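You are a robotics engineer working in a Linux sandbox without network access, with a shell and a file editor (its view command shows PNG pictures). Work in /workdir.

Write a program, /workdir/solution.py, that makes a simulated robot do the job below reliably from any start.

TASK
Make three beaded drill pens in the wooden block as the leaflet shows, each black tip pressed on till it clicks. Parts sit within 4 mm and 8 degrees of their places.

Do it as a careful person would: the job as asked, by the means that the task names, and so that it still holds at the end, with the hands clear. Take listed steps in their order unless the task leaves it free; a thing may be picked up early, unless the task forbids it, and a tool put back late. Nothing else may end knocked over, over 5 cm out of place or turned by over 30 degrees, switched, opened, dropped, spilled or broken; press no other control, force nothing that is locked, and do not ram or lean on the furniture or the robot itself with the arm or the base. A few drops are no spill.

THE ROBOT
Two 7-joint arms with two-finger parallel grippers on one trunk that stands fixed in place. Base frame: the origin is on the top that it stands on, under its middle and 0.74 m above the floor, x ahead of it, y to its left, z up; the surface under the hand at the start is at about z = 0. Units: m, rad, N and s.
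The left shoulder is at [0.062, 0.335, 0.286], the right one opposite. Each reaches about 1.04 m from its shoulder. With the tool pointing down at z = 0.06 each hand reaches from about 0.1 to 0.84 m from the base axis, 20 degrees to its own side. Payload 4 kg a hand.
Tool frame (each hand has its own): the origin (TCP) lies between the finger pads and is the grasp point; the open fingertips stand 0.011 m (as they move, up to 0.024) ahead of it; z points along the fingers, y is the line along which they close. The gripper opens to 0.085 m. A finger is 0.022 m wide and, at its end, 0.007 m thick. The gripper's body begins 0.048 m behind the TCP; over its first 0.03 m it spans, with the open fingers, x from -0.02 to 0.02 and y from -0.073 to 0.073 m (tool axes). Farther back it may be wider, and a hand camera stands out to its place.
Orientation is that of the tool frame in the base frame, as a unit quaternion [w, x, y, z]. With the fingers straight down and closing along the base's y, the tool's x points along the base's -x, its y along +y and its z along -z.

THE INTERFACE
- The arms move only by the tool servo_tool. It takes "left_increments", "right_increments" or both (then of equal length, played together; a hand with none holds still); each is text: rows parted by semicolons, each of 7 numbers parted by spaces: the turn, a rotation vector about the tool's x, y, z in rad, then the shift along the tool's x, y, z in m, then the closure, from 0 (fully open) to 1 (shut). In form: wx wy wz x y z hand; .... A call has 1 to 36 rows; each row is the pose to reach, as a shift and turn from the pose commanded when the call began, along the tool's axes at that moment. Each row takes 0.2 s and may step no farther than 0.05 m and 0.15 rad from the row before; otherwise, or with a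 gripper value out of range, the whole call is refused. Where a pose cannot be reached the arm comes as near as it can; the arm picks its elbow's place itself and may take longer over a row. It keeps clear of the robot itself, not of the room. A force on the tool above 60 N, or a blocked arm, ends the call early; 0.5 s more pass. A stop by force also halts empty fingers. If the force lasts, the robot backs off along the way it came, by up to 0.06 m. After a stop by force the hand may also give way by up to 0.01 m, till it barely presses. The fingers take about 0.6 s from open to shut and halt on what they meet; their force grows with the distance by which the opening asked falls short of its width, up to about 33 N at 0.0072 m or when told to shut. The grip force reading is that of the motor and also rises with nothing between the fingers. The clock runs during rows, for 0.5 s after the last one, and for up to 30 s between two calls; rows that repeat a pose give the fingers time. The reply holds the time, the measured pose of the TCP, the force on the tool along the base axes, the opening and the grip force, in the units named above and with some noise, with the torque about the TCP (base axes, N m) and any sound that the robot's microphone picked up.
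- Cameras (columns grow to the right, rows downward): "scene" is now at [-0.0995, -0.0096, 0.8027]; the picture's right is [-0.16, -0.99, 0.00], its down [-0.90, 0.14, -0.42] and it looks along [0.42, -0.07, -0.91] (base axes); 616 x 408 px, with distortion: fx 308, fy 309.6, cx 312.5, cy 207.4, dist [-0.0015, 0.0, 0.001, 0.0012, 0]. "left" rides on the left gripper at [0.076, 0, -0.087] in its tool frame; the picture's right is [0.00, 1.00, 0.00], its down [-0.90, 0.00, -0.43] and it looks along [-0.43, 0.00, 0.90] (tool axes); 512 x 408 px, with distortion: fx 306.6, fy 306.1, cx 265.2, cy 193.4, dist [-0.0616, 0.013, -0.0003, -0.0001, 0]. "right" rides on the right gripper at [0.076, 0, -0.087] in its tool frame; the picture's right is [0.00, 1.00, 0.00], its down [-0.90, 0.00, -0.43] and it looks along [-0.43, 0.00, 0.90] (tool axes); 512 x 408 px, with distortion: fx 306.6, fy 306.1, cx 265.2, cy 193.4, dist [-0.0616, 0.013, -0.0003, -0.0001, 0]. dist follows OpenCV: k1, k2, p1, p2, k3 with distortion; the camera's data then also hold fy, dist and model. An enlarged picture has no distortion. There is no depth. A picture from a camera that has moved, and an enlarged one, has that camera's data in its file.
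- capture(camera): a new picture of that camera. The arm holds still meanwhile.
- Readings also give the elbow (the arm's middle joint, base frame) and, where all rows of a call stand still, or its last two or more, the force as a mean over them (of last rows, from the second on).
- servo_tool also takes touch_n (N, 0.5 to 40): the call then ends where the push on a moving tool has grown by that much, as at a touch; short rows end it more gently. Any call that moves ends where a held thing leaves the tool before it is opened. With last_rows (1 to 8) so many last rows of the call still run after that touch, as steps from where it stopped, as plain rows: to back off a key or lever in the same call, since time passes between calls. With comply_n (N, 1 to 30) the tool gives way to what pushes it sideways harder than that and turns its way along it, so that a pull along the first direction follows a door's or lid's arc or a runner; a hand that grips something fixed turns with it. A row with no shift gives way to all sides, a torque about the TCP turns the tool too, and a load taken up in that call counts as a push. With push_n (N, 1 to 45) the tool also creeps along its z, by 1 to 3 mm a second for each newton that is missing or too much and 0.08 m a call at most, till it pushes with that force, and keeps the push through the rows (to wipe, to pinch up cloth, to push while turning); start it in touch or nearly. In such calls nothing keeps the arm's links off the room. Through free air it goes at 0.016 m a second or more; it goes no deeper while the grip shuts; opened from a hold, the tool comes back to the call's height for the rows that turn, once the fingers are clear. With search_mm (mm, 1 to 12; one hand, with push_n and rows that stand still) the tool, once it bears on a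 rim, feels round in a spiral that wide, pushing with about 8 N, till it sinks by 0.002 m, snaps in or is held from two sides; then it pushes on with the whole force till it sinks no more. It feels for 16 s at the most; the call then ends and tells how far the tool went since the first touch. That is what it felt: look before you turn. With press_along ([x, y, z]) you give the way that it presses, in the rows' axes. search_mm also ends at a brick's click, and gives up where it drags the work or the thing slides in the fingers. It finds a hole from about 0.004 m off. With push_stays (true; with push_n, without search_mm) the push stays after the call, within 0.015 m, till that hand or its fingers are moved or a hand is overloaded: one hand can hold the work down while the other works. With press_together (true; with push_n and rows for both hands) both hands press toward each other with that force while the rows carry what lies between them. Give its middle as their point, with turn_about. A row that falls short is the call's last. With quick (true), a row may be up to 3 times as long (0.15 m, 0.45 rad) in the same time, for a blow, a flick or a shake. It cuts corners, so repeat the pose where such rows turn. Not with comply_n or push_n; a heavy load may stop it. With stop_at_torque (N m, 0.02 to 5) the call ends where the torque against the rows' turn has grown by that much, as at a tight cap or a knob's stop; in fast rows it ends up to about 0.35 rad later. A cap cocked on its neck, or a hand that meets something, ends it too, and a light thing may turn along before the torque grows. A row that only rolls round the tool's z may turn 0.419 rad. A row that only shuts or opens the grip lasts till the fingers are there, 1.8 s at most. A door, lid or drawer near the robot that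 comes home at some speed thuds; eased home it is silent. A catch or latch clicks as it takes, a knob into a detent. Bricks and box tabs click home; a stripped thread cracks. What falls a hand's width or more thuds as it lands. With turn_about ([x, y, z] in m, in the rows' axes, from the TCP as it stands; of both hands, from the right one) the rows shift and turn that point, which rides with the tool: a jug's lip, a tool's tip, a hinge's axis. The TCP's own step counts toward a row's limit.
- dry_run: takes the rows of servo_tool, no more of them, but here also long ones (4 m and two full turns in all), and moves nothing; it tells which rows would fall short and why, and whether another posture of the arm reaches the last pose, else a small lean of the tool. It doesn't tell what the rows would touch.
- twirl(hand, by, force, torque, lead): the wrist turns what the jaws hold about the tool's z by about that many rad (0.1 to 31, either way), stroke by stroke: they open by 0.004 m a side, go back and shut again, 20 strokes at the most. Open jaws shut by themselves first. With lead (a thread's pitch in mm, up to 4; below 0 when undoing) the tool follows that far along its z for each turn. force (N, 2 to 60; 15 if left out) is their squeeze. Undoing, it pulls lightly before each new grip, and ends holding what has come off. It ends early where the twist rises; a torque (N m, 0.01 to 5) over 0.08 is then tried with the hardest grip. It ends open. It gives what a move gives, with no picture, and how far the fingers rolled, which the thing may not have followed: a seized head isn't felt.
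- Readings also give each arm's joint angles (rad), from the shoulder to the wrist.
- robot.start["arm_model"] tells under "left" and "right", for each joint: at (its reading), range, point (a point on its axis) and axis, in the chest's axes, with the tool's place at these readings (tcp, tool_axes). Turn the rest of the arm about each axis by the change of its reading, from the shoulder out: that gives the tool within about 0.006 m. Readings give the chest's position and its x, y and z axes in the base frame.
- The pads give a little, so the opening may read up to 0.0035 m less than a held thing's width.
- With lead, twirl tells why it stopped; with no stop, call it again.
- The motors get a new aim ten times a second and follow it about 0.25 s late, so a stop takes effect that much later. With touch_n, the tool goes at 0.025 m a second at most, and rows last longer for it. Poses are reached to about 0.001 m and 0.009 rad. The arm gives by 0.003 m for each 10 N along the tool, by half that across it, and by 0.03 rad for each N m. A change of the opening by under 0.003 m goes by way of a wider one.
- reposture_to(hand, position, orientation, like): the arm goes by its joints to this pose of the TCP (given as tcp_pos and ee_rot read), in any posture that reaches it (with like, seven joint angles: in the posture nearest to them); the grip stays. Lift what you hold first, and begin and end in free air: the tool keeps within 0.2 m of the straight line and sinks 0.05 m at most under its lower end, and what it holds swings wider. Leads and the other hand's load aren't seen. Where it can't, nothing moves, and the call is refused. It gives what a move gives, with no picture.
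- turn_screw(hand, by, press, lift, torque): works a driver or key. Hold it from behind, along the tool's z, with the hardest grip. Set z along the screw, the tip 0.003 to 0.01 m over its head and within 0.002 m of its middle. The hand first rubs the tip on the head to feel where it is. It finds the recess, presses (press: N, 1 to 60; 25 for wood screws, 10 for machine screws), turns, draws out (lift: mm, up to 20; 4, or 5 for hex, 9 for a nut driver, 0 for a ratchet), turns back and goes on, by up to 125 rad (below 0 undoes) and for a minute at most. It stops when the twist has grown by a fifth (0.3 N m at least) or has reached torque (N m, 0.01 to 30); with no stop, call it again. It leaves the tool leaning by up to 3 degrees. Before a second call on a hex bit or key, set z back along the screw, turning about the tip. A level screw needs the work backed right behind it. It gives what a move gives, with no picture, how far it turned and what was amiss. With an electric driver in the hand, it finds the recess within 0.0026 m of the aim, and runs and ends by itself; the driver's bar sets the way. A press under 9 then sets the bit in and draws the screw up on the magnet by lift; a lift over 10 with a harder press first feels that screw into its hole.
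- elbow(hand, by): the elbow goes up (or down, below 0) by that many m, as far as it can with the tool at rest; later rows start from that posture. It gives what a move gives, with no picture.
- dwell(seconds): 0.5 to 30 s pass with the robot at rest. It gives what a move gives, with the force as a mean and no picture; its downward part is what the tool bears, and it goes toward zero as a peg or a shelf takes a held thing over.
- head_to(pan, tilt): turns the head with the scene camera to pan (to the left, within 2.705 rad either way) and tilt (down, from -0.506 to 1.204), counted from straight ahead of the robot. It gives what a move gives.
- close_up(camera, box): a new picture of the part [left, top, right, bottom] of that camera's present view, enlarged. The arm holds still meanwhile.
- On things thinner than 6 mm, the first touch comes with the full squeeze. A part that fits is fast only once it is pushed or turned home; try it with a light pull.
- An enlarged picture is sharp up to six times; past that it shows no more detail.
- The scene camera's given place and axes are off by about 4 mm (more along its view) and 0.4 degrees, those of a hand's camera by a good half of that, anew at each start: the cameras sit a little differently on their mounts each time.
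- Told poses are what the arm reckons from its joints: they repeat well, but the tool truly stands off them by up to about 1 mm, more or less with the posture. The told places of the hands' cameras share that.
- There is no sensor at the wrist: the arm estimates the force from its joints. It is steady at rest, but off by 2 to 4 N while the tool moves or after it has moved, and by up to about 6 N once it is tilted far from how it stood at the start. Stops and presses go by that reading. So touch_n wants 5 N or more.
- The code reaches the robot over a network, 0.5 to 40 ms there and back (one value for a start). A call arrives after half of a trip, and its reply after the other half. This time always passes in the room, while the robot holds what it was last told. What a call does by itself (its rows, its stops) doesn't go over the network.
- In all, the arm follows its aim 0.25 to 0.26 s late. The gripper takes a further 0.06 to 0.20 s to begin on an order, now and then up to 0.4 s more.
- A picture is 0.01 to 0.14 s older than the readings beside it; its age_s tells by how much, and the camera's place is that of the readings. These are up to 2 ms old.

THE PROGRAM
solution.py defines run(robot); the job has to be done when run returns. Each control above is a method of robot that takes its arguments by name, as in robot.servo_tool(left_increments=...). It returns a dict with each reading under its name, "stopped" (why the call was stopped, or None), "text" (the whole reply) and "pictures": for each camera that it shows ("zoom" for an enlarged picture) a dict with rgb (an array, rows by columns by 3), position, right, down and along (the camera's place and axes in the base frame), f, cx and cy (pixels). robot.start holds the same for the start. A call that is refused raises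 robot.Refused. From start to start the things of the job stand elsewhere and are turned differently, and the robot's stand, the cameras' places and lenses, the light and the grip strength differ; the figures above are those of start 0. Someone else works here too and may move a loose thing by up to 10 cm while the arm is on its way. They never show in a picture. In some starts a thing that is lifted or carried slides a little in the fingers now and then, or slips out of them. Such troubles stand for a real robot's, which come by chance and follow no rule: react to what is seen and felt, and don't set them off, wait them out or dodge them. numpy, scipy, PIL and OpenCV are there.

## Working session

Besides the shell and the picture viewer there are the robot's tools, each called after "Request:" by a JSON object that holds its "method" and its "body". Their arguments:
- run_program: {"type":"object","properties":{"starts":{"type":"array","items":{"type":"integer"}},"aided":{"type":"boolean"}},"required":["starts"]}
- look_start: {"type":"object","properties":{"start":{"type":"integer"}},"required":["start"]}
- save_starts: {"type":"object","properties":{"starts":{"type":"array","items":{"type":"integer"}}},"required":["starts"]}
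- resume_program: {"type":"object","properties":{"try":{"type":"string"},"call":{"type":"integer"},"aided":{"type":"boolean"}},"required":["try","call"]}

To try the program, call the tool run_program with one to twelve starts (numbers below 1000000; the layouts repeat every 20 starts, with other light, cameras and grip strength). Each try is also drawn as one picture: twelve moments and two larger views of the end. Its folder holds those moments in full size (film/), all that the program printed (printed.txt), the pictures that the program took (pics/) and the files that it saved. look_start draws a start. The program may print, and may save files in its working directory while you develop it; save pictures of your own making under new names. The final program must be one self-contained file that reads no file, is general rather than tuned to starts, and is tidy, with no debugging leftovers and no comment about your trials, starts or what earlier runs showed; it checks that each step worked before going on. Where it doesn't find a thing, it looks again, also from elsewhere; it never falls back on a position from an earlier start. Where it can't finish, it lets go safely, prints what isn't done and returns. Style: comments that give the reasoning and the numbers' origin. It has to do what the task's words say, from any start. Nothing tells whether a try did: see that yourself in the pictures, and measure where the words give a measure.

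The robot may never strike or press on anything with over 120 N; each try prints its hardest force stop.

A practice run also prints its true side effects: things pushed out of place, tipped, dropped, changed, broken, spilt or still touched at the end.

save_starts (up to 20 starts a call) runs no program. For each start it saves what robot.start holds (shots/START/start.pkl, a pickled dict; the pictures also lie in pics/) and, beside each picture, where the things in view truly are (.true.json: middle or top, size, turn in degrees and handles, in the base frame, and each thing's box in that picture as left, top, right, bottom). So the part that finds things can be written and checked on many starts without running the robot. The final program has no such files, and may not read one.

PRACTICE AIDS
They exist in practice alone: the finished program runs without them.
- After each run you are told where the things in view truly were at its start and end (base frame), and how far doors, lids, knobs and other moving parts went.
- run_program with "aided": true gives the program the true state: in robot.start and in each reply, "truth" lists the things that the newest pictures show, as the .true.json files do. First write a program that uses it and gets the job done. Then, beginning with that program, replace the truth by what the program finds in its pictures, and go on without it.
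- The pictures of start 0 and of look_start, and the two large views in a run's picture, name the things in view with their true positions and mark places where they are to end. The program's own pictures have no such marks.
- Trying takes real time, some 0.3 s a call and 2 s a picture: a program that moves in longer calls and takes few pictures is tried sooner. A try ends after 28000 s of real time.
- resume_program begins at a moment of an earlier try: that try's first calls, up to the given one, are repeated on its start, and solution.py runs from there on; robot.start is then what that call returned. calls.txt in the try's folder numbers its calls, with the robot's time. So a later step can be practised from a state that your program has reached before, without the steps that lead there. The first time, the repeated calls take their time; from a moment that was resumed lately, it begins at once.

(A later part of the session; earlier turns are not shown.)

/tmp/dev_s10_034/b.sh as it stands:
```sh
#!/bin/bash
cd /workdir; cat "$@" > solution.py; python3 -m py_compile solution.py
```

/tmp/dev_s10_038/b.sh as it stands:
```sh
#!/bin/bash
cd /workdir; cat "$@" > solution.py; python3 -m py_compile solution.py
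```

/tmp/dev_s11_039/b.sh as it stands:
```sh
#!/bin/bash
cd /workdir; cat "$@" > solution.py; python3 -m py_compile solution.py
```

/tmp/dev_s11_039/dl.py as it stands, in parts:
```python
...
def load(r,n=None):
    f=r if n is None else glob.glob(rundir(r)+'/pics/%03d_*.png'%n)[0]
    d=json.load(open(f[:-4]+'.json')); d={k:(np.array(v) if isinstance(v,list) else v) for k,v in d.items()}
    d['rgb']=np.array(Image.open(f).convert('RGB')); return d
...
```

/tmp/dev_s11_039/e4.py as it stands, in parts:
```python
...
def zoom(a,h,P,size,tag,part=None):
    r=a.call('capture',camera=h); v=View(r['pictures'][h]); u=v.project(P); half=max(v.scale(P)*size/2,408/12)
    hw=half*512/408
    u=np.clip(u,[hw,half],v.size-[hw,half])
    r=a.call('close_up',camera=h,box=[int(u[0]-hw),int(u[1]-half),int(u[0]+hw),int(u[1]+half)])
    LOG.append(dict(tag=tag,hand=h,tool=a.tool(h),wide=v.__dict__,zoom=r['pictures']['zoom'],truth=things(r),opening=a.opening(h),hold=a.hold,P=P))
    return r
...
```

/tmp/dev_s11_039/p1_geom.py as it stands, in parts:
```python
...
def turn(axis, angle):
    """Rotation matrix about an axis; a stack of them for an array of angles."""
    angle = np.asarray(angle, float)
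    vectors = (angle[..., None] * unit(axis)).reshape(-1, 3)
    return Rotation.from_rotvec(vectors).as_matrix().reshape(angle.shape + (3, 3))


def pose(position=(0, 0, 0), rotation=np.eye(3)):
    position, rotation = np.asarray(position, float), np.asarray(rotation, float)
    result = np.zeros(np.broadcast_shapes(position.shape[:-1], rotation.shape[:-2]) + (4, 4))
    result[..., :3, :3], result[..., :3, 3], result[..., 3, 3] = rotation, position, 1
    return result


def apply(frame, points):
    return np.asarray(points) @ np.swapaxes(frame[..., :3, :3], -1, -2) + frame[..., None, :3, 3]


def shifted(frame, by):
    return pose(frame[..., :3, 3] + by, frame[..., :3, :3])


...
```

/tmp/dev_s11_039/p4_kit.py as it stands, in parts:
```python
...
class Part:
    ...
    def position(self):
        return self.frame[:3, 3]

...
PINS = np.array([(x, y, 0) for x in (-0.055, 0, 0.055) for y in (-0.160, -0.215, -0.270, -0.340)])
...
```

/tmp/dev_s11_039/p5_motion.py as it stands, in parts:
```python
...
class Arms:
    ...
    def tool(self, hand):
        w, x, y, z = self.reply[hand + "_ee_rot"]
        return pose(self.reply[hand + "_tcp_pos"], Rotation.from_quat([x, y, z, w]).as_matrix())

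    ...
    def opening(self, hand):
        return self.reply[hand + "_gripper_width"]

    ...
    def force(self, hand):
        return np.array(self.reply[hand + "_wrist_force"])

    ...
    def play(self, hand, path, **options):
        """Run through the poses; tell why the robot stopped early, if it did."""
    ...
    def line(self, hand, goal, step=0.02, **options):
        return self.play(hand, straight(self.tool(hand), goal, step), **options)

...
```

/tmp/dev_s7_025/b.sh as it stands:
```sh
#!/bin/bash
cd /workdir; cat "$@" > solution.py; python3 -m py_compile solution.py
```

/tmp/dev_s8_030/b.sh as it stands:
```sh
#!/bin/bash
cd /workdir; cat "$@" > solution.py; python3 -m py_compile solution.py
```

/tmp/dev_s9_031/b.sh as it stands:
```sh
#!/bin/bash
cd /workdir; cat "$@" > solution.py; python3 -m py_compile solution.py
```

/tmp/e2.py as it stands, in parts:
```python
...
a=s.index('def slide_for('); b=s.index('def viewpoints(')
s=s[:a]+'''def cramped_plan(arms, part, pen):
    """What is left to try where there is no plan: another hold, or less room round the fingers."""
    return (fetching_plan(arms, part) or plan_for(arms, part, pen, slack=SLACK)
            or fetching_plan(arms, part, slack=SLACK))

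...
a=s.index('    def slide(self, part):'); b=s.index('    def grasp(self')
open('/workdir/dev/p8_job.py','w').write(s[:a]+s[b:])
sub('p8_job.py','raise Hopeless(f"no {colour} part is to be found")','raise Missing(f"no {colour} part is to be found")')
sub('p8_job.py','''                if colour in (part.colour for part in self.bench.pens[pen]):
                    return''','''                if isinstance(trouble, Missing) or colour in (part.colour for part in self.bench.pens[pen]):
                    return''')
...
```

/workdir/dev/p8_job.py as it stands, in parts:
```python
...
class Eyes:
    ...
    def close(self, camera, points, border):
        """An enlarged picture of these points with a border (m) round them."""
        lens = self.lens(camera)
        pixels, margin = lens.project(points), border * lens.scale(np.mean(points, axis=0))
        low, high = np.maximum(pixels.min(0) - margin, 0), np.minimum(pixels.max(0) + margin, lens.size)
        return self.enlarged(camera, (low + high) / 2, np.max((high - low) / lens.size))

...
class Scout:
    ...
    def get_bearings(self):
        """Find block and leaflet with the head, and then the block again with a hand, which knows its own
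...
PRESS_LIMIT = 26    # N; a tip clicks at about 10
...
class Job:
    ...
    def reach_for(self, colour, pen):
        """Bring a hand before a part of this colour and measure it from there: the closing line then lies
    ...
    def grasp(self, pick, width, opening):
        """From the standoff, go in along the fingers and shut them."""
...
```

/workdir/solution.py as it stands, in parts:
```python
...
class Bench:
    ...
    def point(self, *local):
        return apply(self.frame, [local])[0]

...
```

```bash
cd /workdir; cp /tmp/solution_038.py solution.py; for s in 122 102 62 82 142; do echo -n "$s: "; tail -22 runs/041_start$s/calls.txt | awk '{printf "%s %s %s | ", $1,$2,substr($4,1,5)}'; echo; f=$(ls runs/041_start$s/pics/*zoom.json | sort -V | tail -3); for g in $f; do echo "  $(basename $g) $(cut -c1-45 $g)"; done; done; for r in 025_start42 030_start62 031_start82 034_start102 024_start2 023_start2 022_start2; do echo == $r; grep -A14 -E "inspect True bla\[32[0-9], -[67][0-9]" runs/$r/trace.txt 2>/dev/null | grep -v "fit#" | cut -c1-170 | head -14; done
```

```text
122: 36 35.8 close | 37 56.4 dry_r | 38 60.3 servo | 39 61.0 servo | 40 61.7 servo | 41 62.5 servo | 42 63.0 dry_r | 43 67.4 servo | 44 67.5 dry_r | 45 72.6 servo | 46 73.3 servo | 47 74.0 servo | 48 74.8 servo | 49 74.8 close | 50 76.5 servo | 51 78.9 servo | 52 79.6 servo | 53 80.3 servo | 54 81.0 servo | 55 81.9 servo | 56 86.6 servo | 57 88.0 servo | 
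  041_zoom.json {"position": [-0.0986, 0.0059, 0.8031], "righ
  042_zoom.json {"position": [-0.0986, 0.0059, 0.8031], "righ
  059_zoom.json {"position": [0.3566, -0.0024, 0.1693], "righ
102: 27 26.1 close | 28 46.1 dry_r | 29 50.4 servo | 30 51.9 servo | 31 52.6 servo | 32 53.3 servo | 33 53.9 dry_r | 34 57.6 servo | 35 57.7 dry_r | 36 62.8 servo | 37 63.5 servo | 38 64.2 servo | 39 65.0 servo | 40 65.0 close | 41 66.9 servo | 42 69.2 servo | 43 69.9 servo | 44 70.6 servo | 45 71.3 servo | 46 73.0 servo | 47 77.5 servo | 48 78.7 servo | 
  030_zoom.json {"position": [-0.0921, 0.0071, 0.8093], "righ
  031_zoom.json {"position": [-0.0921, 0.0071, 0.8093], "righ
  048_zoom.json {"position": [0.3508, -0.0017, 0.171], "right
62: 36 35.0 close | 37 58.7 dry_r | 38 63.0 servo | 39 64.5 servo | 40 65.3 servo | 41 66.0 servo | 42 66.7 dry_r | 43 70.3 servo | 44 70.4 dry_r | 45 75.5 servo | 46 76.2 servo | 47 77.0 servo | 48 77.7 servo | 49 77.7 close | 50 79.0 servo | 51 81.3 servo | 52 82.0 servo | 53 82.8 servo | 54 83.5 servo | 55 84.4 servo | 56 88.9 servo | 57 90.6 servo | 
  041_zoom.json {"position": [-0.0968, 0.0044, 0.8045], "righ
  042_zoom.json {"position": [-0.0968, 0.0044, 0.8045], "righ
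  059_zoom.json {"position": [0.3547, -0.0024, 0.1697], "righ
82: 48 72.2 servo | 49 73.1 servo | 50 78.1 servo | 51 79.6 servo | 52 80.4 elbow | 53 81.2 elbow | 54 81.3 dry_r | 55 83.2 servo | 56 83.9 servo | 57 84.6 servo | 58 85.5 servo | 59 85.5 close | 60 87.0 servo | 61 87.7 servo | 62 88.4 servo | 63 89.1 servo | 64 91.4 servo | 65 92.8 servo | 66 94.4 servo | 67 95.1 servo | 68 95.2 dry_r | 69 101.4 servo | 
  037_zoom.json {"position": [-0.1068, 0.0184, 0.7988], "righ
  051_zoom.json {"position": [0.3554, -0.0023, 0.1702], "righ
  070_zoom.json {"position": [0.4014, -0.0403, 0.1556], "righ
142: 44 71.5 servo | 45 72.3 elbow | 46 73.1 elbow | 47 73.2 dry_r | 48 74.9 servo | 49 75.6 servo | 50 76.3 servo | 51 76.3 close | 52 76.7 dry_r | 53 78.0 servo | 54 78.7 servo | 55 79.4 servo | 56 80.1 servo | 57 80.1 close | 58 81.0 servo | 59 81.7 servo | 60 84.0 servo | 61 84.9 servo | 62 86.5 servo | 63 87.2 servo | 64 87.2 dry_r | 65 93.7 servo | 
  042_zoom.json {"position": [0.3586, -0.005, 0.1695], "right
  060_zoom.json {"position": [0.411, -0.0422, 0.1552], "right
  066_zoom.json {"position": [0.4209, -0.0637, 0.1669], "righ
== 025_start42
 714.3 inspect True bla[324, -73, 21]:1.00 
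 714.3 reach_for left cost 0.5 tilt 0 w14 LAY 
 721.3 grasp w 13.1 N 31 
 731.6 carry tilt 0 
 737.0 carry tilt 5 
 742.7 lower short 0.8 
 751.4 notice bla[354,45,21]:0.60 bla[324,-241,21]:0.59 bla[174,-270,12]:0.49 [5s cpu]
 751.4 plan_for bla[354, 45, 21]:0.60 -> right cost 1.8 tilt 0 w14  
 766.8 inspect True bla[353, 46, 21]:1.00 
== 030_start62
== 031_start82
 688.4 inspect True bla[324, -73, 21]:1.00 
 688.4 reach_for left cost 0.5 tilt 0 w14 LAY 
 695.4 grasp w 13.3 N 26 
 707.7 carry tilt 1 
 713.5 lower short 1.4 
 721.9 notice bla[324,-241,21]:0.63 bla[357,46,21]:0.56 bla[174,-270,12]:0.53 ?? bla[5,-375,7]L:0.10 bla[262,75,58]L:0.03 [7s cpu]
 721.9 plan_for bla[324, -241, 21]:0.63 -> right cost 3.3 tilt 15 w14  [3s cpu]
 739.4 inspect True bla[325, -239, 21]:1.00 
 739.4 reach_for right cost 3.2 tilt 15 w14  [5s cpu]
 748.1 grasp w 13.7 N 26 
== 034_start102
 772.0 inspect True bla[324, -73, 21]:1.00 
 772.0 reach_for left cost 0.4 tilt 0 w14 LAY 
 778.8 grasp w 13.1 N 19 
 784.6    call 634 servo_tool l {} stop: stopped in row 4 (left hand): the held thing left the tool; the commanded pose is now the measured one z 60.1 F [ 0.8 -0.4  0.2] 
 784.6 !! TROUBLE in pick_up - lifting the black tip: stopped in row 4 (left hand): the held thing left the tool; the commanded pose is now the measured one (call 634)
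 788.6 joint_route left 8 
 807.4 notice bla[324,-237,21]:0.56 bla[173,-270,12]:0.49 bla[435,20,8]L:0.48 ?? bla[11,-315,7]L:0.04 [5s cpu]
 807.4 plan_for bla[324, -237, 21]:0.56 -> right cost 3.3 tilt 15 w14  
 822.7 inspect True bla[324, -237, 21]:1.00 
 822.7 reach_for right cost 3.2 tilt 15 w14  [4s cpu]
 831.5 grasp w 13.7 N 18 
== 024_start2
== 023_start2
== 022_start2
```

```bash
cd /workdir; python - <<'E'
import glob
from PIL import Image, ImageDraw
W=Image.new('RGB',(5*384,2*400))
for i,s in enumerate([122,102,62,82,142]):
    r=f'runs/041_start{s}'
    fs=sorted(glob.glob(r+'/pics/*zoom.png'),key=lambda f:int(f.split('/')[-1].split('_')[0]))
    import json
    fs=[f for f in fs if abs(json.load(open(f[:-3]+'json'))['position'][2]-0.17)<0.02]
    im=Image.open(fs[-1]).convert('RGB').resize((384,306)); ImageDraw.Draw(im).text((3,3),f'{s} '+fs[-1].split('/')[-1],fill=(255,0,0)); W.paste(im,(i*384,0))
    im=Image.open(r+'/film.png').convert('RGB').crop((130,640,520,960)).resize((384,315)); W.paste(im,(i*384,400))
W.save('/tmp/a.png')
E
```

```text
(no output)
```

View /tmp/a.png

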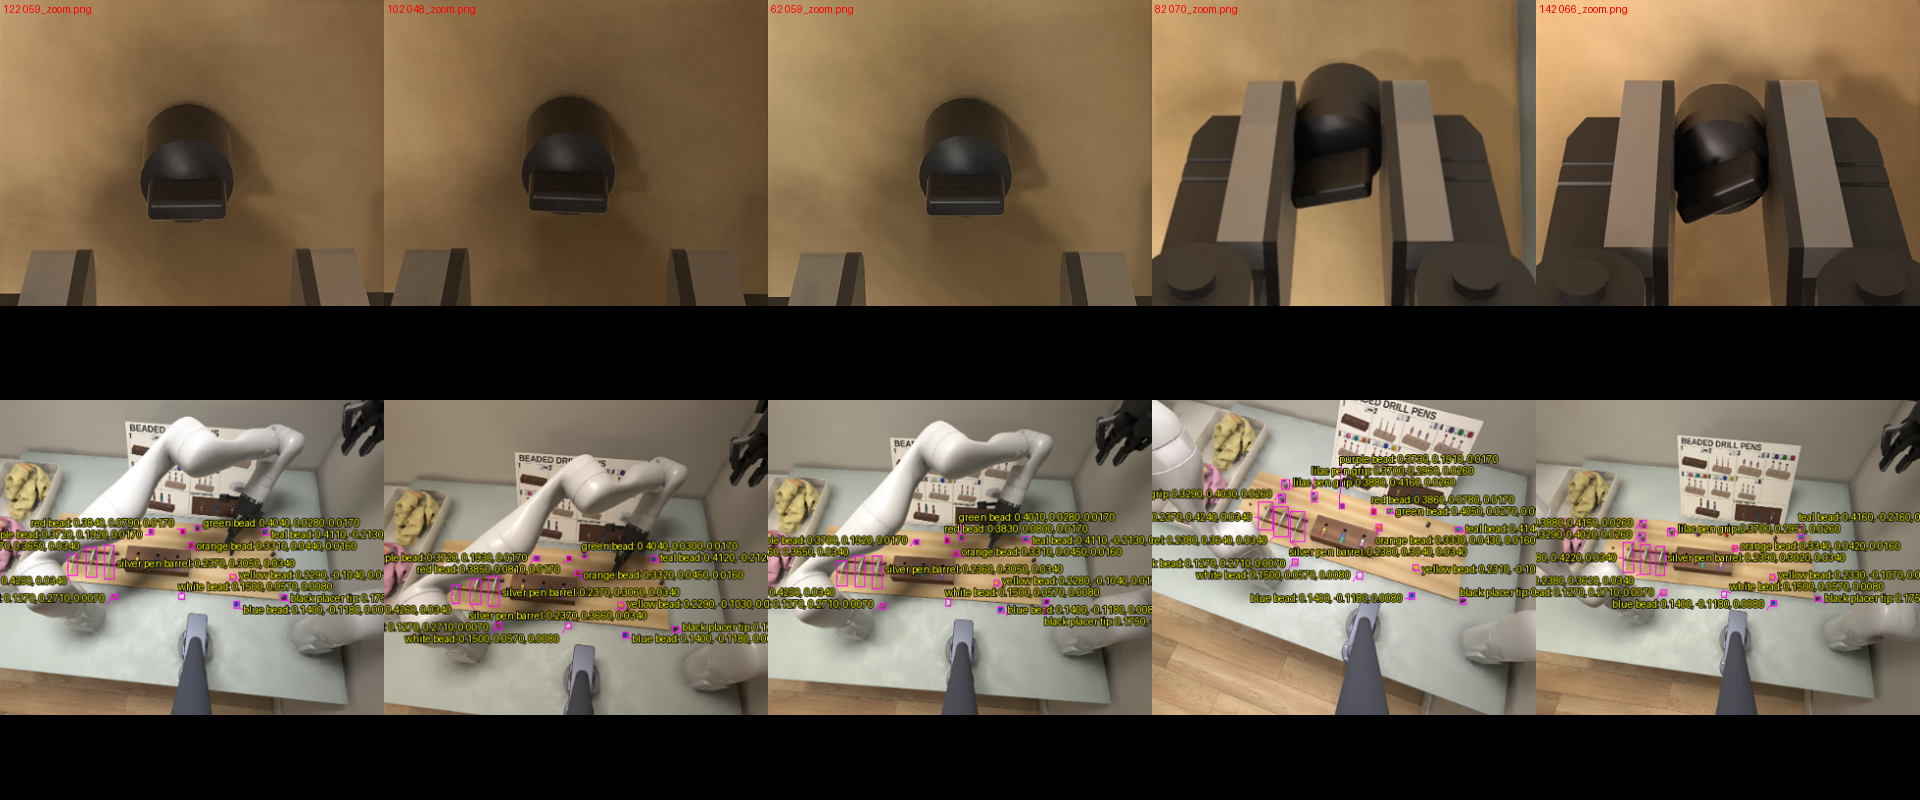

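```bash
cd /workdir; grep -n "SQUEEZE\|PRESS_LIMIT\|^TOUCH" dev/p8_job.py | head; sed -n '/^TIP\b/,+6p' dev/p4_kit.py; cat > dev/x_pry.py <<'E'

# ---- development harness: the prying move, photographed ----
def run(robot):
    job = Job(robot); arms = job.arms; eyes = job.scout.eyes
    try:
        job.scout.get_bearings(); b = job.bench
        jam = [p for p in b.loose if p.colour == 'black' and np.hypot(*(p.position[:2] - [0.325, -0.072])) < 0.01]
        for p in b.loose:
            if p.colour == 'black' and p is not jam[0]: p.score = 0.0
        jam[0].score = 0.9
        part, plan = job.reach_for('black', 0); h = plan.hand
        off = min(part.position * [1, 1, 0] - apply(b.frame, PINS), key=np.linalg.norm)
        print(h, 'tip', (part.position * 1e3).round(1), 'off', (off[:2] * 1e3).round(1))
        job.grasp(plan.pick, plan.width, plan.opening)
        def note(tag):
            t = arms.tool(h); eyes.close(h, apply(t, [[0, 0, 0.02]]), 0.028)
            print(tag, 'w %.1f' % (1e3 * arms.opening(h)), 'F', arms.force(h).round(0), end='; ')
        note('g%.0fN' % arms.reply[h + '_grip_force'])
        for k, piece in enumerate(np.split(plan.lever, 4)):
            s = arms.play(h, piece, touch_n=PRESS_LIMIT); note('lev%d%s' % (k, ' STOP' if s else ''))
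        for k in range(4):
            s = arms.line(h, shifted(arms.tool(h), 0.008 * Z), 0.01); note('up%d%s' % (k, ' STOP' if s else ''))
    except Trouble as t:
        print(t)
E
dev/b.sh dev/p[0-8]*.py dev/x_pry.py && python -c "import solution"
```

```text
329:TOUCH = 8           # N; the force reading wanders by up to 4 N while the tool moves
330:SQUEEZE = 0.008     # asking for this much less than a part's width gives the full grip
332:PRESS_LIMIT = 26    # N; a tip clicks at about 10
388:        arms.set_opening(hand, width - SQUEEZE)
399:        stopped = (arms.play(hand, plan.lever, touch_n=PRESS_LIMIT)
487:            if arms.clicks > clicks or sunk > 0.010 or arms.force(hand)[2] > PRESS_LIMIT:
TIP = Shape("tip", [lathe([(-12, 6.75), (1.8, 6.75)], 24), BLADE], rings(12, 3.3, 24)[:1],
            [(0.0135, -0.012, 0.0018)], np.pi, False)
COLLAR_AT = -0.0285

# The leaflet's steps 2 to 7, each for the left, the middle and the right pen.
STEPS = [("silver",) * 3, ("lilac",) * 3, ("red", "green", "purple"), ("orange", "teal", "pink"),
         ("yellow", "blue", "white"), ("black",) * 3]
```

Request:
{"method": "run_program", "body": {"starts": [122,102,62,82]}}

```text
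start 122: the program ran to its end; ended at 79 s after 65 calls; force stops 0; side effects: none; picture: runs/042_start122/film.png
truly, at the start (base frame, m): silver pen barrel middle [0.236, 0.424, 0.034], turned 90.0 degrees; lilac pen grip middle [0.387, 0.416, 0.026], turned -131.0 degrees; red bead middle [0.383, 0.078, 0.017], turned -165.0 degrees; orange bead middle [0.33, 0.043, 0.016], turned -107.0 degrees; yellow bead middle [0.227, -0.105, 0.017], turned -46.0 degrees; silver pen barrel middle [0.237, 0.364, 0.034], turned 90.0 degrees; lilac pen grip middle [0.368, 0.296, 0.026], turned -59.0 degrees; green bead middle [0.402, 0.027, 0.017], turned 16.0 degrees; teal bead middle [0.409, -0.215, 0.016], turned 97.0 degrees; blue bead middle [0.14, -0.118, 0.008], turned -138.0 degrees; silver pen barrel middle [0.237, 0.304, 0.034], turned 90.0 degrees; lilac pen grip middle [0.328, 0.403, 0.026], turned -90.0 degrees; purple bead middle [0.371, 0.191, 0.017], turned 49.0 degrees; pink bead middle [0.127, 0.271, 0.007], turned 111.0 degrees; white bead middle [0.15, 0.057, 0.008], turned 45.0 degrees; black placer tip middle [0.175, -0.27, 0.012], turned -36.0 degrees
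truly, at the end (base frame, m): silver pen barrel middle [0.237, 0.425, 0.034], turned 90.0 degrees; lilac pen grip middle [0.387, 0.418, 0.026], turned -130.0 degrees; red bead middle [0.385, 0.08, 0.017], turned -165.0 degrees; orange bead middle [0.332, 0.045, 0.016], turned -107.0 degrees; yellow bead middle [0.229, -0.104, 0.017], turned -45.0 degrees; silver pen barrel middle [0.237, 0.365, 0.034], turned 90.0 degrees; lilac pen grip middle [0.369, 0.298, 0.026], turned -59.0 degrees; green bead middle [0.404, 0.029, 0.017], turned 16.0 degrees; teal bead middle [0.412, -0.213, 0.016], turned 97.0 degrees; blue bead middle [0.14, -0.118, 0.008], turned -138.0 degrees; silver pen barrel middle [0.237, 0.305, 0.034], turned 90.0 degrees; lilac pen grip middle [0.328, 0.404, 0.026], turned -90.0 degrees; purple bead middle [0.372, 0.193, 0.017], turned 50.0 degrees; pink bead middle [0.127, 0.271, 0.007], turned 111.0 degrees; white bead middle [0.15, 0.057, 0.008], turned 45.0 degrees; black placer tip middle [0.175, -0.27, 0.012], turned -36.0 degrees
left tip [325.  -73.5  21. ] off [ 5.5 -2.9]
g19N w 13.6 F [-2.  1.  1.]; lev0 w 14.0 F [-2.  1. -6.]; lev1 w 14.8 F [ -1.   4. -12.]; lev2 w 16.0 F [ -1.   1. -15.]; lev3 w 17.2 F [  1.   2. -11.]; up0 STOP w 1.2 F [ 0.  0. -1.]; up1 w 6.0 F [-2.  2. -1.]; up2 w 6.0 F [-0.  2. -2.]; up3 w 6.0 F [-0.  2. -1.];

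start 102: the program ran to its end; ended at 68 s after 56 calls; force stops 0; side effects: none; picture: runs/042_start102/film.png
truly, at the start (base frame, m): silver pen barrel middle [0.236, 0.424, 0.034], turned 90.0 degrees; lilac pen grip middle [0.387, 0.416, 0.026], turned -131.0 degrees; red bead middle [0.383, 0.078, 0.017], turned -165.0 degrees; orange bead middle [0.33, 0.043, 0.016], turned -107.0 degrees; yellow bead middle [0.227, -0.105, 0.017], turned -46.0 degrees; silver pen barrel middle [0.237, 0.364, 0.034], turned 90.0 degrees; lilac pen grip middle [0.368, 0.296, 0.026], turned -59.0 degrees; green bead middle [0.402, 0.027, 0.017], turned 16.0 degrees; teal bead middle [0.409, -0.215, 0.016], turned 97.0 degrees; blue bead middle [0.14, -0.118, 0.008], turned -138.0 degrees; silver pen barrel middle [0.237, 0.304, 0.034], turned 90.0 degrees; lilac pen grip middle [0.328, 0.403, 0.026], turned -90.0 degrees; purple bead middle [0.371, 0.191, 0.017], turned 49.0 degrees; pink bead middle [0.127, 0.271, 0.007], turned 111.0 degrees; white bead middle [0.15, 0.057, 0.008], turned 45.0 degrees; black placer tip middle [0.175, -0.27, 0.012], turned -36.0 degrees
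truly, at the end (base frame, m): silver pen barrel middle [0.237, 0.426, 0.034], turned 90.0 degrees; lilac pen grip middle [0.388, 0.418, 0.026], turned -130.0 degrees; red bead middle [0.386, 0.081, 0.017], turned -165.0 degrees; orange bead middle [0.333, 0.046, 0.016], turned -107.0 degrees; yellow bead middle [0.232, -0.103, 0.017], turned -45.0 degrees; silver pen barrel middle [0.238, 0.366, 0.034], turned 90.0 degrees; lilac pen grip middle [0.37, 0.299, 0.026], turned -59.0 degrees; green bead middle [0.406, 0.03, 0.017], turned 16.0 degrees; teal bead middle [0.414, -0.212, 0.016], turned 97.0 degrees; blue bead middle [0.14, -0.118, 0.008], turned -138.0 degrees; silver pen barrel middle [0.238, 0.306, 0.034], turned 90.0 degrees; lilac pen grip middle [0.329, 0.405, 0.026], turned -90.0 degrees; purple bead middle [0.373, 0.194, 0.017], turned 50.0 degrees; pink bead middle [0.127, 0.271, 0.007], turned 111.0 degrees; white bead middle [0.15, 0.057, 0.008], turned 45.0 degrees; black placer tip middle [0.175, -0.27, 0.012], turned -36.0 degrees
left tip [324.  -73.4  21. ] off [ 4.6 -3.2]
g19N w 13.1 F [ 0. -0.  2.]; lev0 w 13.7 F [-2.  1. -2.]; lev1 w 14.8 F [-0.  3. -6.]; lev2 w 15.2 F [ 1. -2. -4.]; lev3 w 16.0 F [ 0. -4. -0.]; up0 w 14.4 F [ 2. -3. -8.]; up1 STOP w 5.1 F [ 2.  1. -0.]; up2 w 5.1 F [ 2.  0. -0.]; up3 w 5.1 F [ 2. -0. -0.];

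start 62: the program ran to its end; ended at 81 s after 65 calls; force stops 0; side effects: none; picture: runs/042_start62/film.png
truly, at the start (base frame, m): silver pen barrel middle [0.236, 0.425, 0.034], turned 90.0 degrees; lilac pen grip middle [0.387, 0.416, 0.026], turned -130.0 degrees; red bead middle [0.383, 0.078, 0.017], turned -165.0 degrees; orange bead middle [0.33, 0.043, 0.016], turned -107.0 degrees; yellow bead middle [0.227, -0.105, 0.017], turned -46.0 degrees; silver pen barrel middle [0.236, 0.365, 0.034], turned 90.0 degrees; lilac pen grip middle [0.368, 0.296, 0.026], turned -59.0 degrees; green bead middle [0.402, 0.027, 0.017], turned 16.0 degrees; teal bead middle [0.409, -0.215, 0.016], turned 97.0 degrees; blue bead middle [0.14, -0.118, 0.008], turned -138.0 degrees; silver pen barrel middle [0.236, 0.305, 0.034], turned 90.0 degrees; lilac pen grip middle [0.328, 0.403, 0.026], turned -90.0 degrees; purple bead middle [0.371, 0.191, 0.017], turned 50.0 degrees; pink bead middle [0.127, 0.271, 0.007], turned 111.0 degrees; white bead middle [0.15, 0.057, 0.008], turned 45.0 degrees; black placer tip middle [0.175, -0.27, 0.012], turned -36.0 degrees
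truly, at the end (base frame, m): silver pen barrel middle [0.237, 0.425, 0.034], turned 91.0 degrees; lilac pen grip middle [0.388, 0.418, 0.026], turned -130.0 degrees; red bead middle [0.387, 0.08, 0.017], turned -165.0 degrees; orange bead middle [0.334, 0.045, 0.016], turned -107.0 degrees; yellow bead middle [0.233, -0.104, 0.017], turned -45.0 degrees; silver pen barrel middle [0.238, 0.365, 0.034], turned 91.0 degrees; lilac pen grip middle [0.37, 0.298, 0.026], turned -59.0 degrees; green bead middle [0.406, 0.029, 0.017], turned 16.0 degrees; teal bead middle [0.416, -0.213, 0.016], turned 97.0 degrees; blue bead middle [0.14, -0.118, 0.008], turned -138.0 degrees; silver pen barrel middle [0.238, 0.305, 0.034], turned 91.0 degrees; lilac pen grip middle [0.329, 0.404, 0.026], turned -90.0 degrees; purple bead middle [0.374, 0.193, 0.017], turned 50.0 degrees; pink bead middle [0.127, 0.271, 0.007], turned 111.0 degrees; white bead middle [0.15, 0.057, 0.008], turned 45.0 degrees; black placer tip middle [0.175, -0.27, 0.012], turned -36.0 degrees
left tip [324.8 -73.3  21. ] off [ 5.5 -3.7]
g15N w 13.2 F [-1.  1.  1.]; lev0 w 13.7 F [-2. -0. -3.]; lev1 w 14.9 F [-1.  1. -9.]; lev2 w 15.6 F [-3. -2. -4.]; lev3 w 16.3 F [-5. -5.  0.]; up0 STOP w 6.0 F [-1. -2.  1.]; up1 STOP w 5.5 F [-1. -2.  1.]; up2 w 5.5 F [-1. -3. -1.]; up3 w 5.5 F [-1. -3. -2.];

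start 82: the program ran to its end; ended at 74 s after 61 calls; force stops 0; side effects: bead placer2 is still touched; picture: runs/042_start82/film.png
truly, at the start (base frame, m): silver pen barrel middle [0.236, 0.424, 0.034], turned 90.0 degrees; lilac pen grip middle [0.387, 0.416, 0.026], turned -131.0 degrees; red bead middle [0.383, 0.078, 0.017], turned -165.0 degrees; orange bead middle [0.33, 0.043, 0.016], turned -107.0 degrees; yellow bead middle [0.227, -0.105, 0.017], turned -46.0 degrees; silver pen barrel middle [0.237, 0.364, 0.034], turned 90.0 degrees; lilac pen grip middle [0.368, 0.296, 0.026], turned -59.0 degrees; green bead middle [0.402, 0.027, 0.017], turned 16.0 degrees; teal bead middle [0.409, -0.215, 0.016], turned 97.0 degrees; blue bead middle [0.14, -0.118, 0.008], turned -138.0 degrees; silver pen barrel middle [0.237, 0.304, 0.034], turned 90.0 degrees; lilac pen grip middle [0.328, 0.403, 0.026], turned -90.0 degrees; purple bead middle [0.371, 0.191, 0.017], turned 49.0 degrees; pink bead middle [0.127, 0.271, 0.007], turned 111.0 degrees; white bead middle [0.15, 0.057, 0.008], turned 45.0 degrees; black placer tip middle [0.175, -0.27, 0.012], turned -36.0 degrees
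truly, at the end (base frame, m): lilac pen grip middle [0.388, 0.415, 0.026], turned -130.0 degrees; red bead middle [0.385, 0.078, 0.017], turned -165.0 degrees; orange bead middle [0.333, 0.043, 0.016], turned -107.0 degrees; yellow bead middle [0.231, -0.106, 0.017], turned -45.0 degrees; silver pen barrel middle [0.238, 0.363, 0.034], turned 90.0 degrees; lilac pen grip middle [0.369, 0.295, 0.026], turned -59.0 degrees; green bead middle [0.405, 0.027, 0.017], turned 16.0 degrees; teal bead middle [0.413, -0.215, 0.016], turned 97.0 degrees; blue bead middle [0.14, -0.118, 0.008], turned -138.0 degrees; silver pen barrel middle [0.238, 0.303, 0.034], turned 90.0 degrees; lilac pen grip middle [0.329, 0.402, 0.026], turned -90.0 degrees; purple bead middle [0.373, 0.191, 0.017], turned 50.0 degrees; pink bead middle [0.127, 0.271, 0.007], turned 111.0 degrees; white bead middle [0.15, 0.057, 0.008], turned 45.0 degrees; black placer tip middle [0.175, -0.27, 0.012], turned -36.0 degrees; black placer tip middle [0.324, -0.239, 0.021], turned 158.0 degrees
left tip [323.6 -73.6  21. ] off [ 3.7 -3.5]
g26N w 13.7 F [ 1. -0. -0.]; lev0 w 13.7 F [-1. -1. -7.]; lev1 w 14.1 F [  1.  -1. -13.]; lev2 w 15.5 F [  1.  -0. -11.]; lev3 w 14.1 F [ 0. -2.  2.]; up0 w 14.1 F [ 1. -2.  1.]; up1 w 14.1 F [-0. -2.  2.]; up2 w 14.1 F [ 1. -2.  1.]; up3 w 14.1 F [ 0. -2.  3.];
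```

```bash
cd /workdir; cp /tmp/solution_038.py solution.py; cat > /tmp/m2.py <<'E'
import glob,sys
from PIL import Image, ImageDraw
runs=sorted(glob.glob('/workdir/runs/%s_*'%sys.argv[1])); n=int(sys.argv[2]); k=int(sys.argv[3]); w=1960//k; h=int(w*0.8)
W=Image.new('RGB',(k*w,len(runs)*h))
for i,r in enumerate(runs):
    fs=sorted(glob.glob(r+'/pics/*zoom.png'),key=lambda f:int(f.split('/')[-1].split('_')[0]))[-n:][:k]
    for j,f in enumerate(fs):
        im=Image.open(f).convert('RGB').point(lambda v:255*(v/255)**0.7).resize((w,h),Image.LANCZOS); ImageDraw.Draw(im).text((3,3),r.split('start')[1]+' %d'%j,fill=(255,0,0)); W.paste(im,(j*w,i*h))
W.save('/tmp/a.png')
E
python /tmp/m2.py 042 9 7; ls runs | grep -E "^0(19|20|21|22|23|24)"; cat runs/022_start2/printed.txt runs/023_start2/printed.txt runs/024_start2/printed.txt | cut -c1-250 | head -70
```

```text
019_start22
020_start26
021_start38
022_start2
023_start2
024_start2
right [[0.3996, -0.9167, 0.0, 0.3253], [0.9167, 0.3996, 0.0, -0.0718], [0.0, 0.0, 1.0, 0.021], [0.0, 0.0, 0.0, 1.0]] [[0.8519, -0.5236, 0.0049, 0.3255], [-0.5236, -0.8519, 0.0028, -0.0721], [0.0028, -0.0049, -1.0, 0.0367], [0.0, 0.0, 0.0, 1.0]] [[1.0
shut [0. 0. 0.] F [-1.  -0.4 -0.8] T [0.02, -0.41, -0.36] w 0.0131 20.9 None None
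up 1 [0. 0. 0.] F [-0.5 -0.2 -1. ] T [0.04, -0.43, -0.37] w 0.0131 20.5 None None
up 2 [0.  0.  0.1] F [-0.1  0.8 -6.4] T [0.05, -0.49, -0.31] w 0.0131 21.1 None None
up 3 [-0.7 -0.1  1.3] F [ -1.7   1.6 -10.3] T [0.0, -0.34, -0.25] w 0.0131 21.0 None None
up 4 [0.8 0.4 4.2] F [ -1.4   1.7 -14.5] T [-0.03, -0.33, -0.21] w 0.0134 21.7 None None
up 6 [ 0.2 -0.2  6.5] F [ -0.9   2.2 -14.1] T [0.05, -0.19, -0.1] w 0.0134 21.5 None None
up 8 [-0.6 -0.7  7.5] F [ -1.    1.2 -13.5] T [-0.04, -0.27, -0.02] w 0.0134 21.1 None None
up 10 [0.5 0.1 9.9] F [ -0.1   0.  -14.9] T [-0.05, -0.17, -0.2] w 0.0134 22.2 None None
up 13 [ 1.2  0.9 18.3] F [-1.2 -0.4  0. ] T [-0.06, -0.23, -0.07] w 0.0032 22.5 None stopped in row 1 (right hand): the held thing left the tool; the commanded pose is now the measured one
up 8 [ 1.   1.4 16.1] F [-3.7  0.4 15.7] T [0.28, -0.19, -0.23] w 0.0032 22.8 None None
up 4 [ 1.   2.2 14.9] F [-3.2 -3.1 39.6] T [0.19, 0.01, 0.08] w 0.0032 23.3 None None
up 2 [-0.4  0.7 14.4] F [-3.6 -1.6  0.3] T [-0.08, -0.21, -0.04] w 0.0032 23.3 None stopped in row 1 (right hand): the force on the tool passed its limit at 72 N (the readings are from after the stop); the commanded pose is now the measured one
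up 0 [ 1.   0.6 14.2] F [-9.1 -7.6 38.5] T [-0.04, -0.07, -0.35] w 0.0032 22.8 None None
twist 0.4 [ 2.6  2.4 13. ] F [-2.9 -1.9  2.3] T [-0.17, -0.24, -0.15] w 0.0029 23.3 None stopped in row 5 (right hand): the force on the tool passed its limit at 60 N (the readings are from after the stop); the commanded pose is now the measured one
twist 0.8 [ 2.5  4.  12.8] F [-2.6 -0.5 26.3] T [-0.06, -0.2, 0.25] w 0.0032 22.7 None None
twist 0.0 [ 3.5 -1.1 12.2] F [-1.1 -7.5 48.5] T [-0.16, 0.08, -0.25] w 0.0032 23.5 None None
twist -0.4 [ 2.3 -3.6 12. ] F [-3.9 -1.8  0.7] T [-0.03, -0.28, -0.1] w 0.0029 23.3 None stopped in row 3 (right hand): the force on the tool passed its limit at 66 N (the readings are from after the stop); the commanded pose is now the measured one
twist -0.8 [-0.4 -3.5 11.9] F [ -7.5 -11.7  30.3] T [-0.25, -0.08, 0.01] w 0.0032 23.3 None None
twist 0.0 [ 4.8  0.6 11.6] F [ -4. -16.  51.] T [-0.45, 0.05, -0.01] w 0.0032 23.0 None None
up 2 [ 3.4 -0.3 11.7] F [-4.9 -1.4  3.2] T [-0.25, -0.12, -0.24] w 0.0032 23.0 None stopped in row 1 (right hand): the force on the tool passed its limit at 71 N (the readings are from after the stop); the commanded pose is now the measured one
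up 4 [ 3.3 -0.3 11.7] F [-2.1 -5.6 20.1] T [-0.13, -0.26, -0.29] w 0.0032 23.1 None None
up 8 [ 3.2  0.2 11.8] F [ 1.4 -8.5 29.2] T [-0.08, -0.42, -0.3] w 0.0032 23.1 None None
up 12 [ 3.2  0.  11.8] F [ 6.1 -9.4 27.2] T [-0.16, -0.52, -0.25] w 0.0032 23.2 None None
shut F [-0.5  1.6 -0.1] T [-0.23, -0.09, -0.05] w 0.0134 27.6  
tilt 5 F [-0.4  1.9 -2.8] T [-0.08, -0.18, -0.01] w 0.0134 27.2  
tilt 10 F [-1.5  2.9 -7.3] T [0.04, -0.28, 0.03] w 0.0141 27.5  
tilt 15 F [  0.7  -2.6 -12.1] T [0.08, -0.43, -0.13] w 0.0144 28.1  
tilt 20 F [  0.3   0.  -11.7] T [-0.28, -0.63, -0.03] w 0.0147 27.8  
tilt 25 F [  0.    0.8 -10.3] T [-0.5, -0.54, -0.14] w 0.0157 27.4  
tilt 30 F [ 0.5  2.2 -7.9] T [-0.34, -0.6, -0.13] w 0.016 27.3  
tilt 35 F [-1.1  1.8 -3.9] T [-0.21, -0.64, -0.17] w 0.0163 28.0  
tilt 40 F [0.7 0.5 0. ] T [-0.12, -0.16, 0.12] w 0.0134 27.6  
up 3 F [0.9 0.2 0.1] T [-0.11, -0.07, -0.03] w 0.0134 28.0  
up 6 F [0.  0.4 0. ] T [-0.06, -0.37, 0.08] w 0.0134 27.7  
up 10 F [ 0.1  0.  -0.1] T [-0.07, -0.36, -0.15] w 0.0134 28.2  
```

View /tmp/a.png

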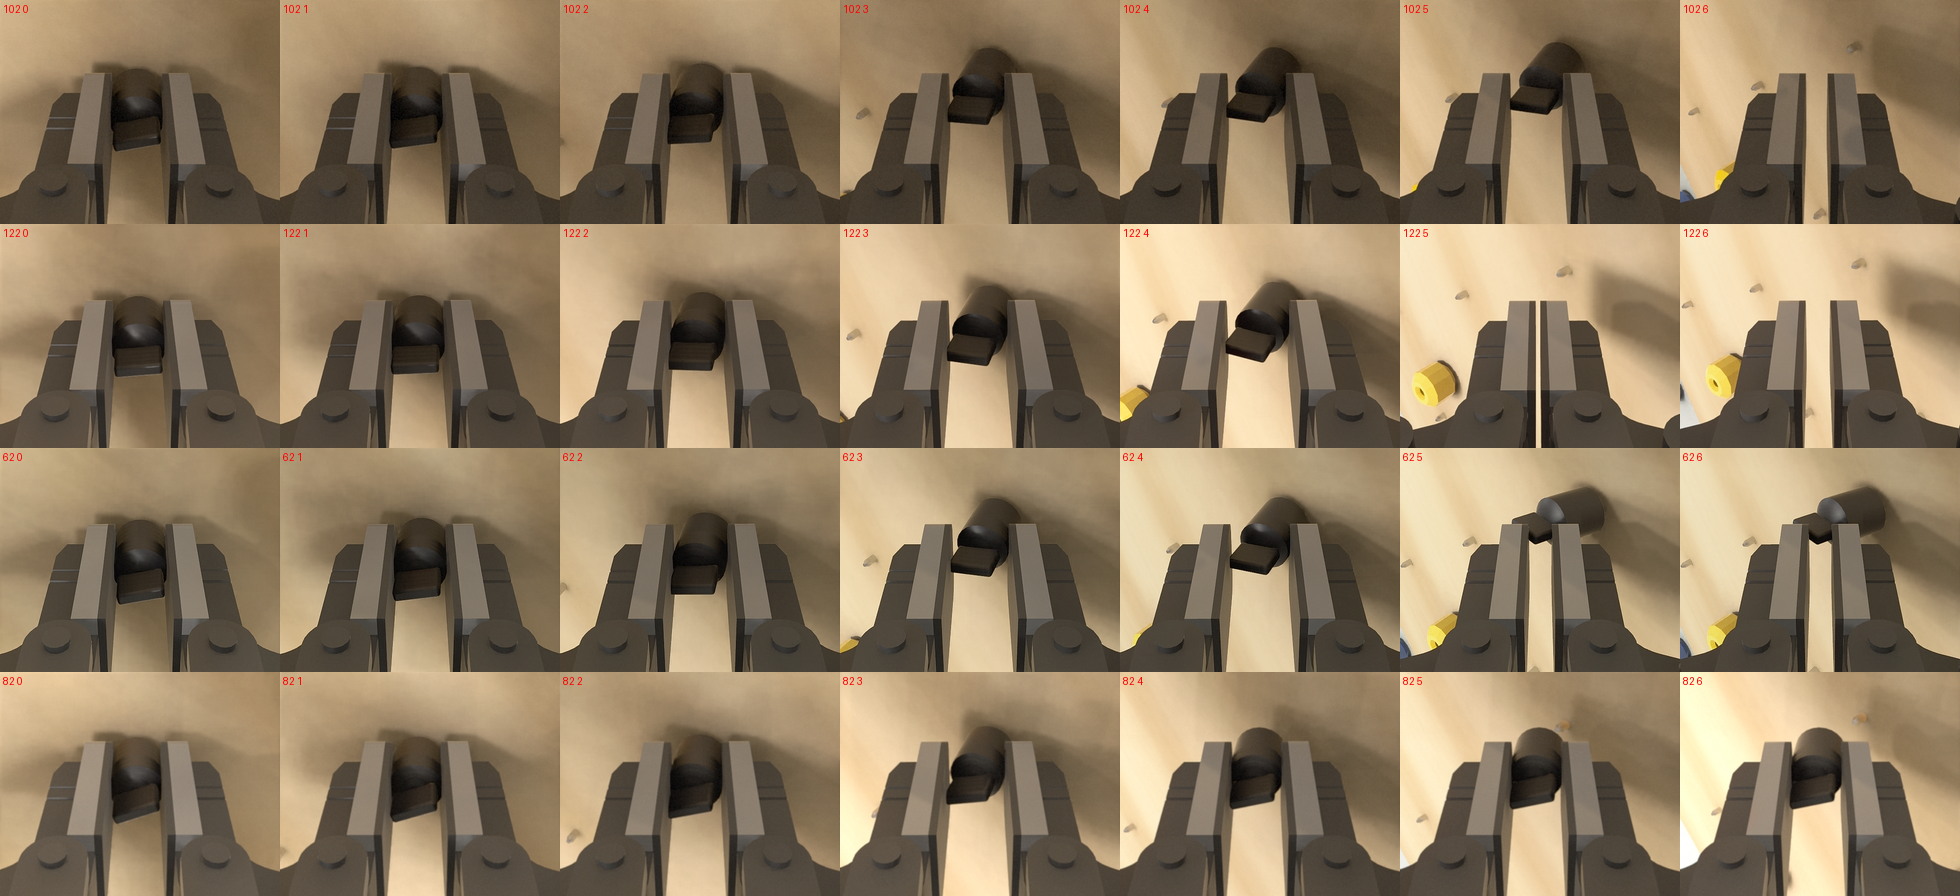

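```bash
cd /workdir; cat > dev/x_pry.py <<'E'

# ---- development harness: twisting a jammed part off its pin ----
def run(robot):
    job = Job(robot); arms = job.arms; eyes = job.scout.eyes
    try:
        job.scout.get_bearings(); b = job.bench
        jam = [p for p in b.loose if p.colour == 'black' and np.hypot(*(p.position[:2] - [0.325, -0.072])) < 0.01]
        for p in b.loose:
            if p.colour == 'black' and p is not jam[0]: p.score = 0.0
        jam[0].score = 0.9
        part, plan = job.reach_for('black', 0); h = plan.hand
        off = min(part.position * [1, 1, 0] - apply(b.frame, PINS), key=np.linalg.norm)
        pin = part.position * [1, 1, 0] - off
        pick = shifted(plan.pick, -0.0025 * Z)
        job.grasp(pick, plan.width, plan.opening)
        base = arms.force(h)[2]
        def note(tag, picture=False):
            t = arms.tool(h)
            if picture: eyes.close(h, apply(t, [[0, 0, 0.02]]), 0.028)
            print(tag, 'z%.1f w%.1f F%.0f' % (1e3 * (t[2, 3] - pick[2, 3]), 1e3 * arms.opening(h), arms.force(h)[2] - base), end='; ')
        note('g%.0fN' % arms.reply[h + '_grip_force'], True)
        a0, rise = 0, 0.0
        for k in range(12):
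            a1 = 0.6 * (-1) ** k
            r0, rise = rise, rise + (0.002 if k == 0 else 0.001 * (arms.force(h)[2] - base > -9))
            path = np.array([pose(pin + (r0 + s * (rise - r0)) * Z, turn(Z, a0 + s * (a1 - a0))) @ pose(-pin) @ pick for s in np.linspace(0, 1, 11)[1:]])
            s = arms.play(h, path); a0 = a1
            note('%d%s' % (k, ' STOP ' + s if s else ''), k % 2)
            if s: break
        s = arms.line(h, shifted(arms.tool(h), 0.006 * Z), 0.01); note('up%s' % (' STOP' if s else ''), True)
    except Trouble as t:
        print(t)
E
dev/b.sh dev/p[0-8]*.py dev/x_pry.py && python -c "import solution"
```

```text
(no output)
```

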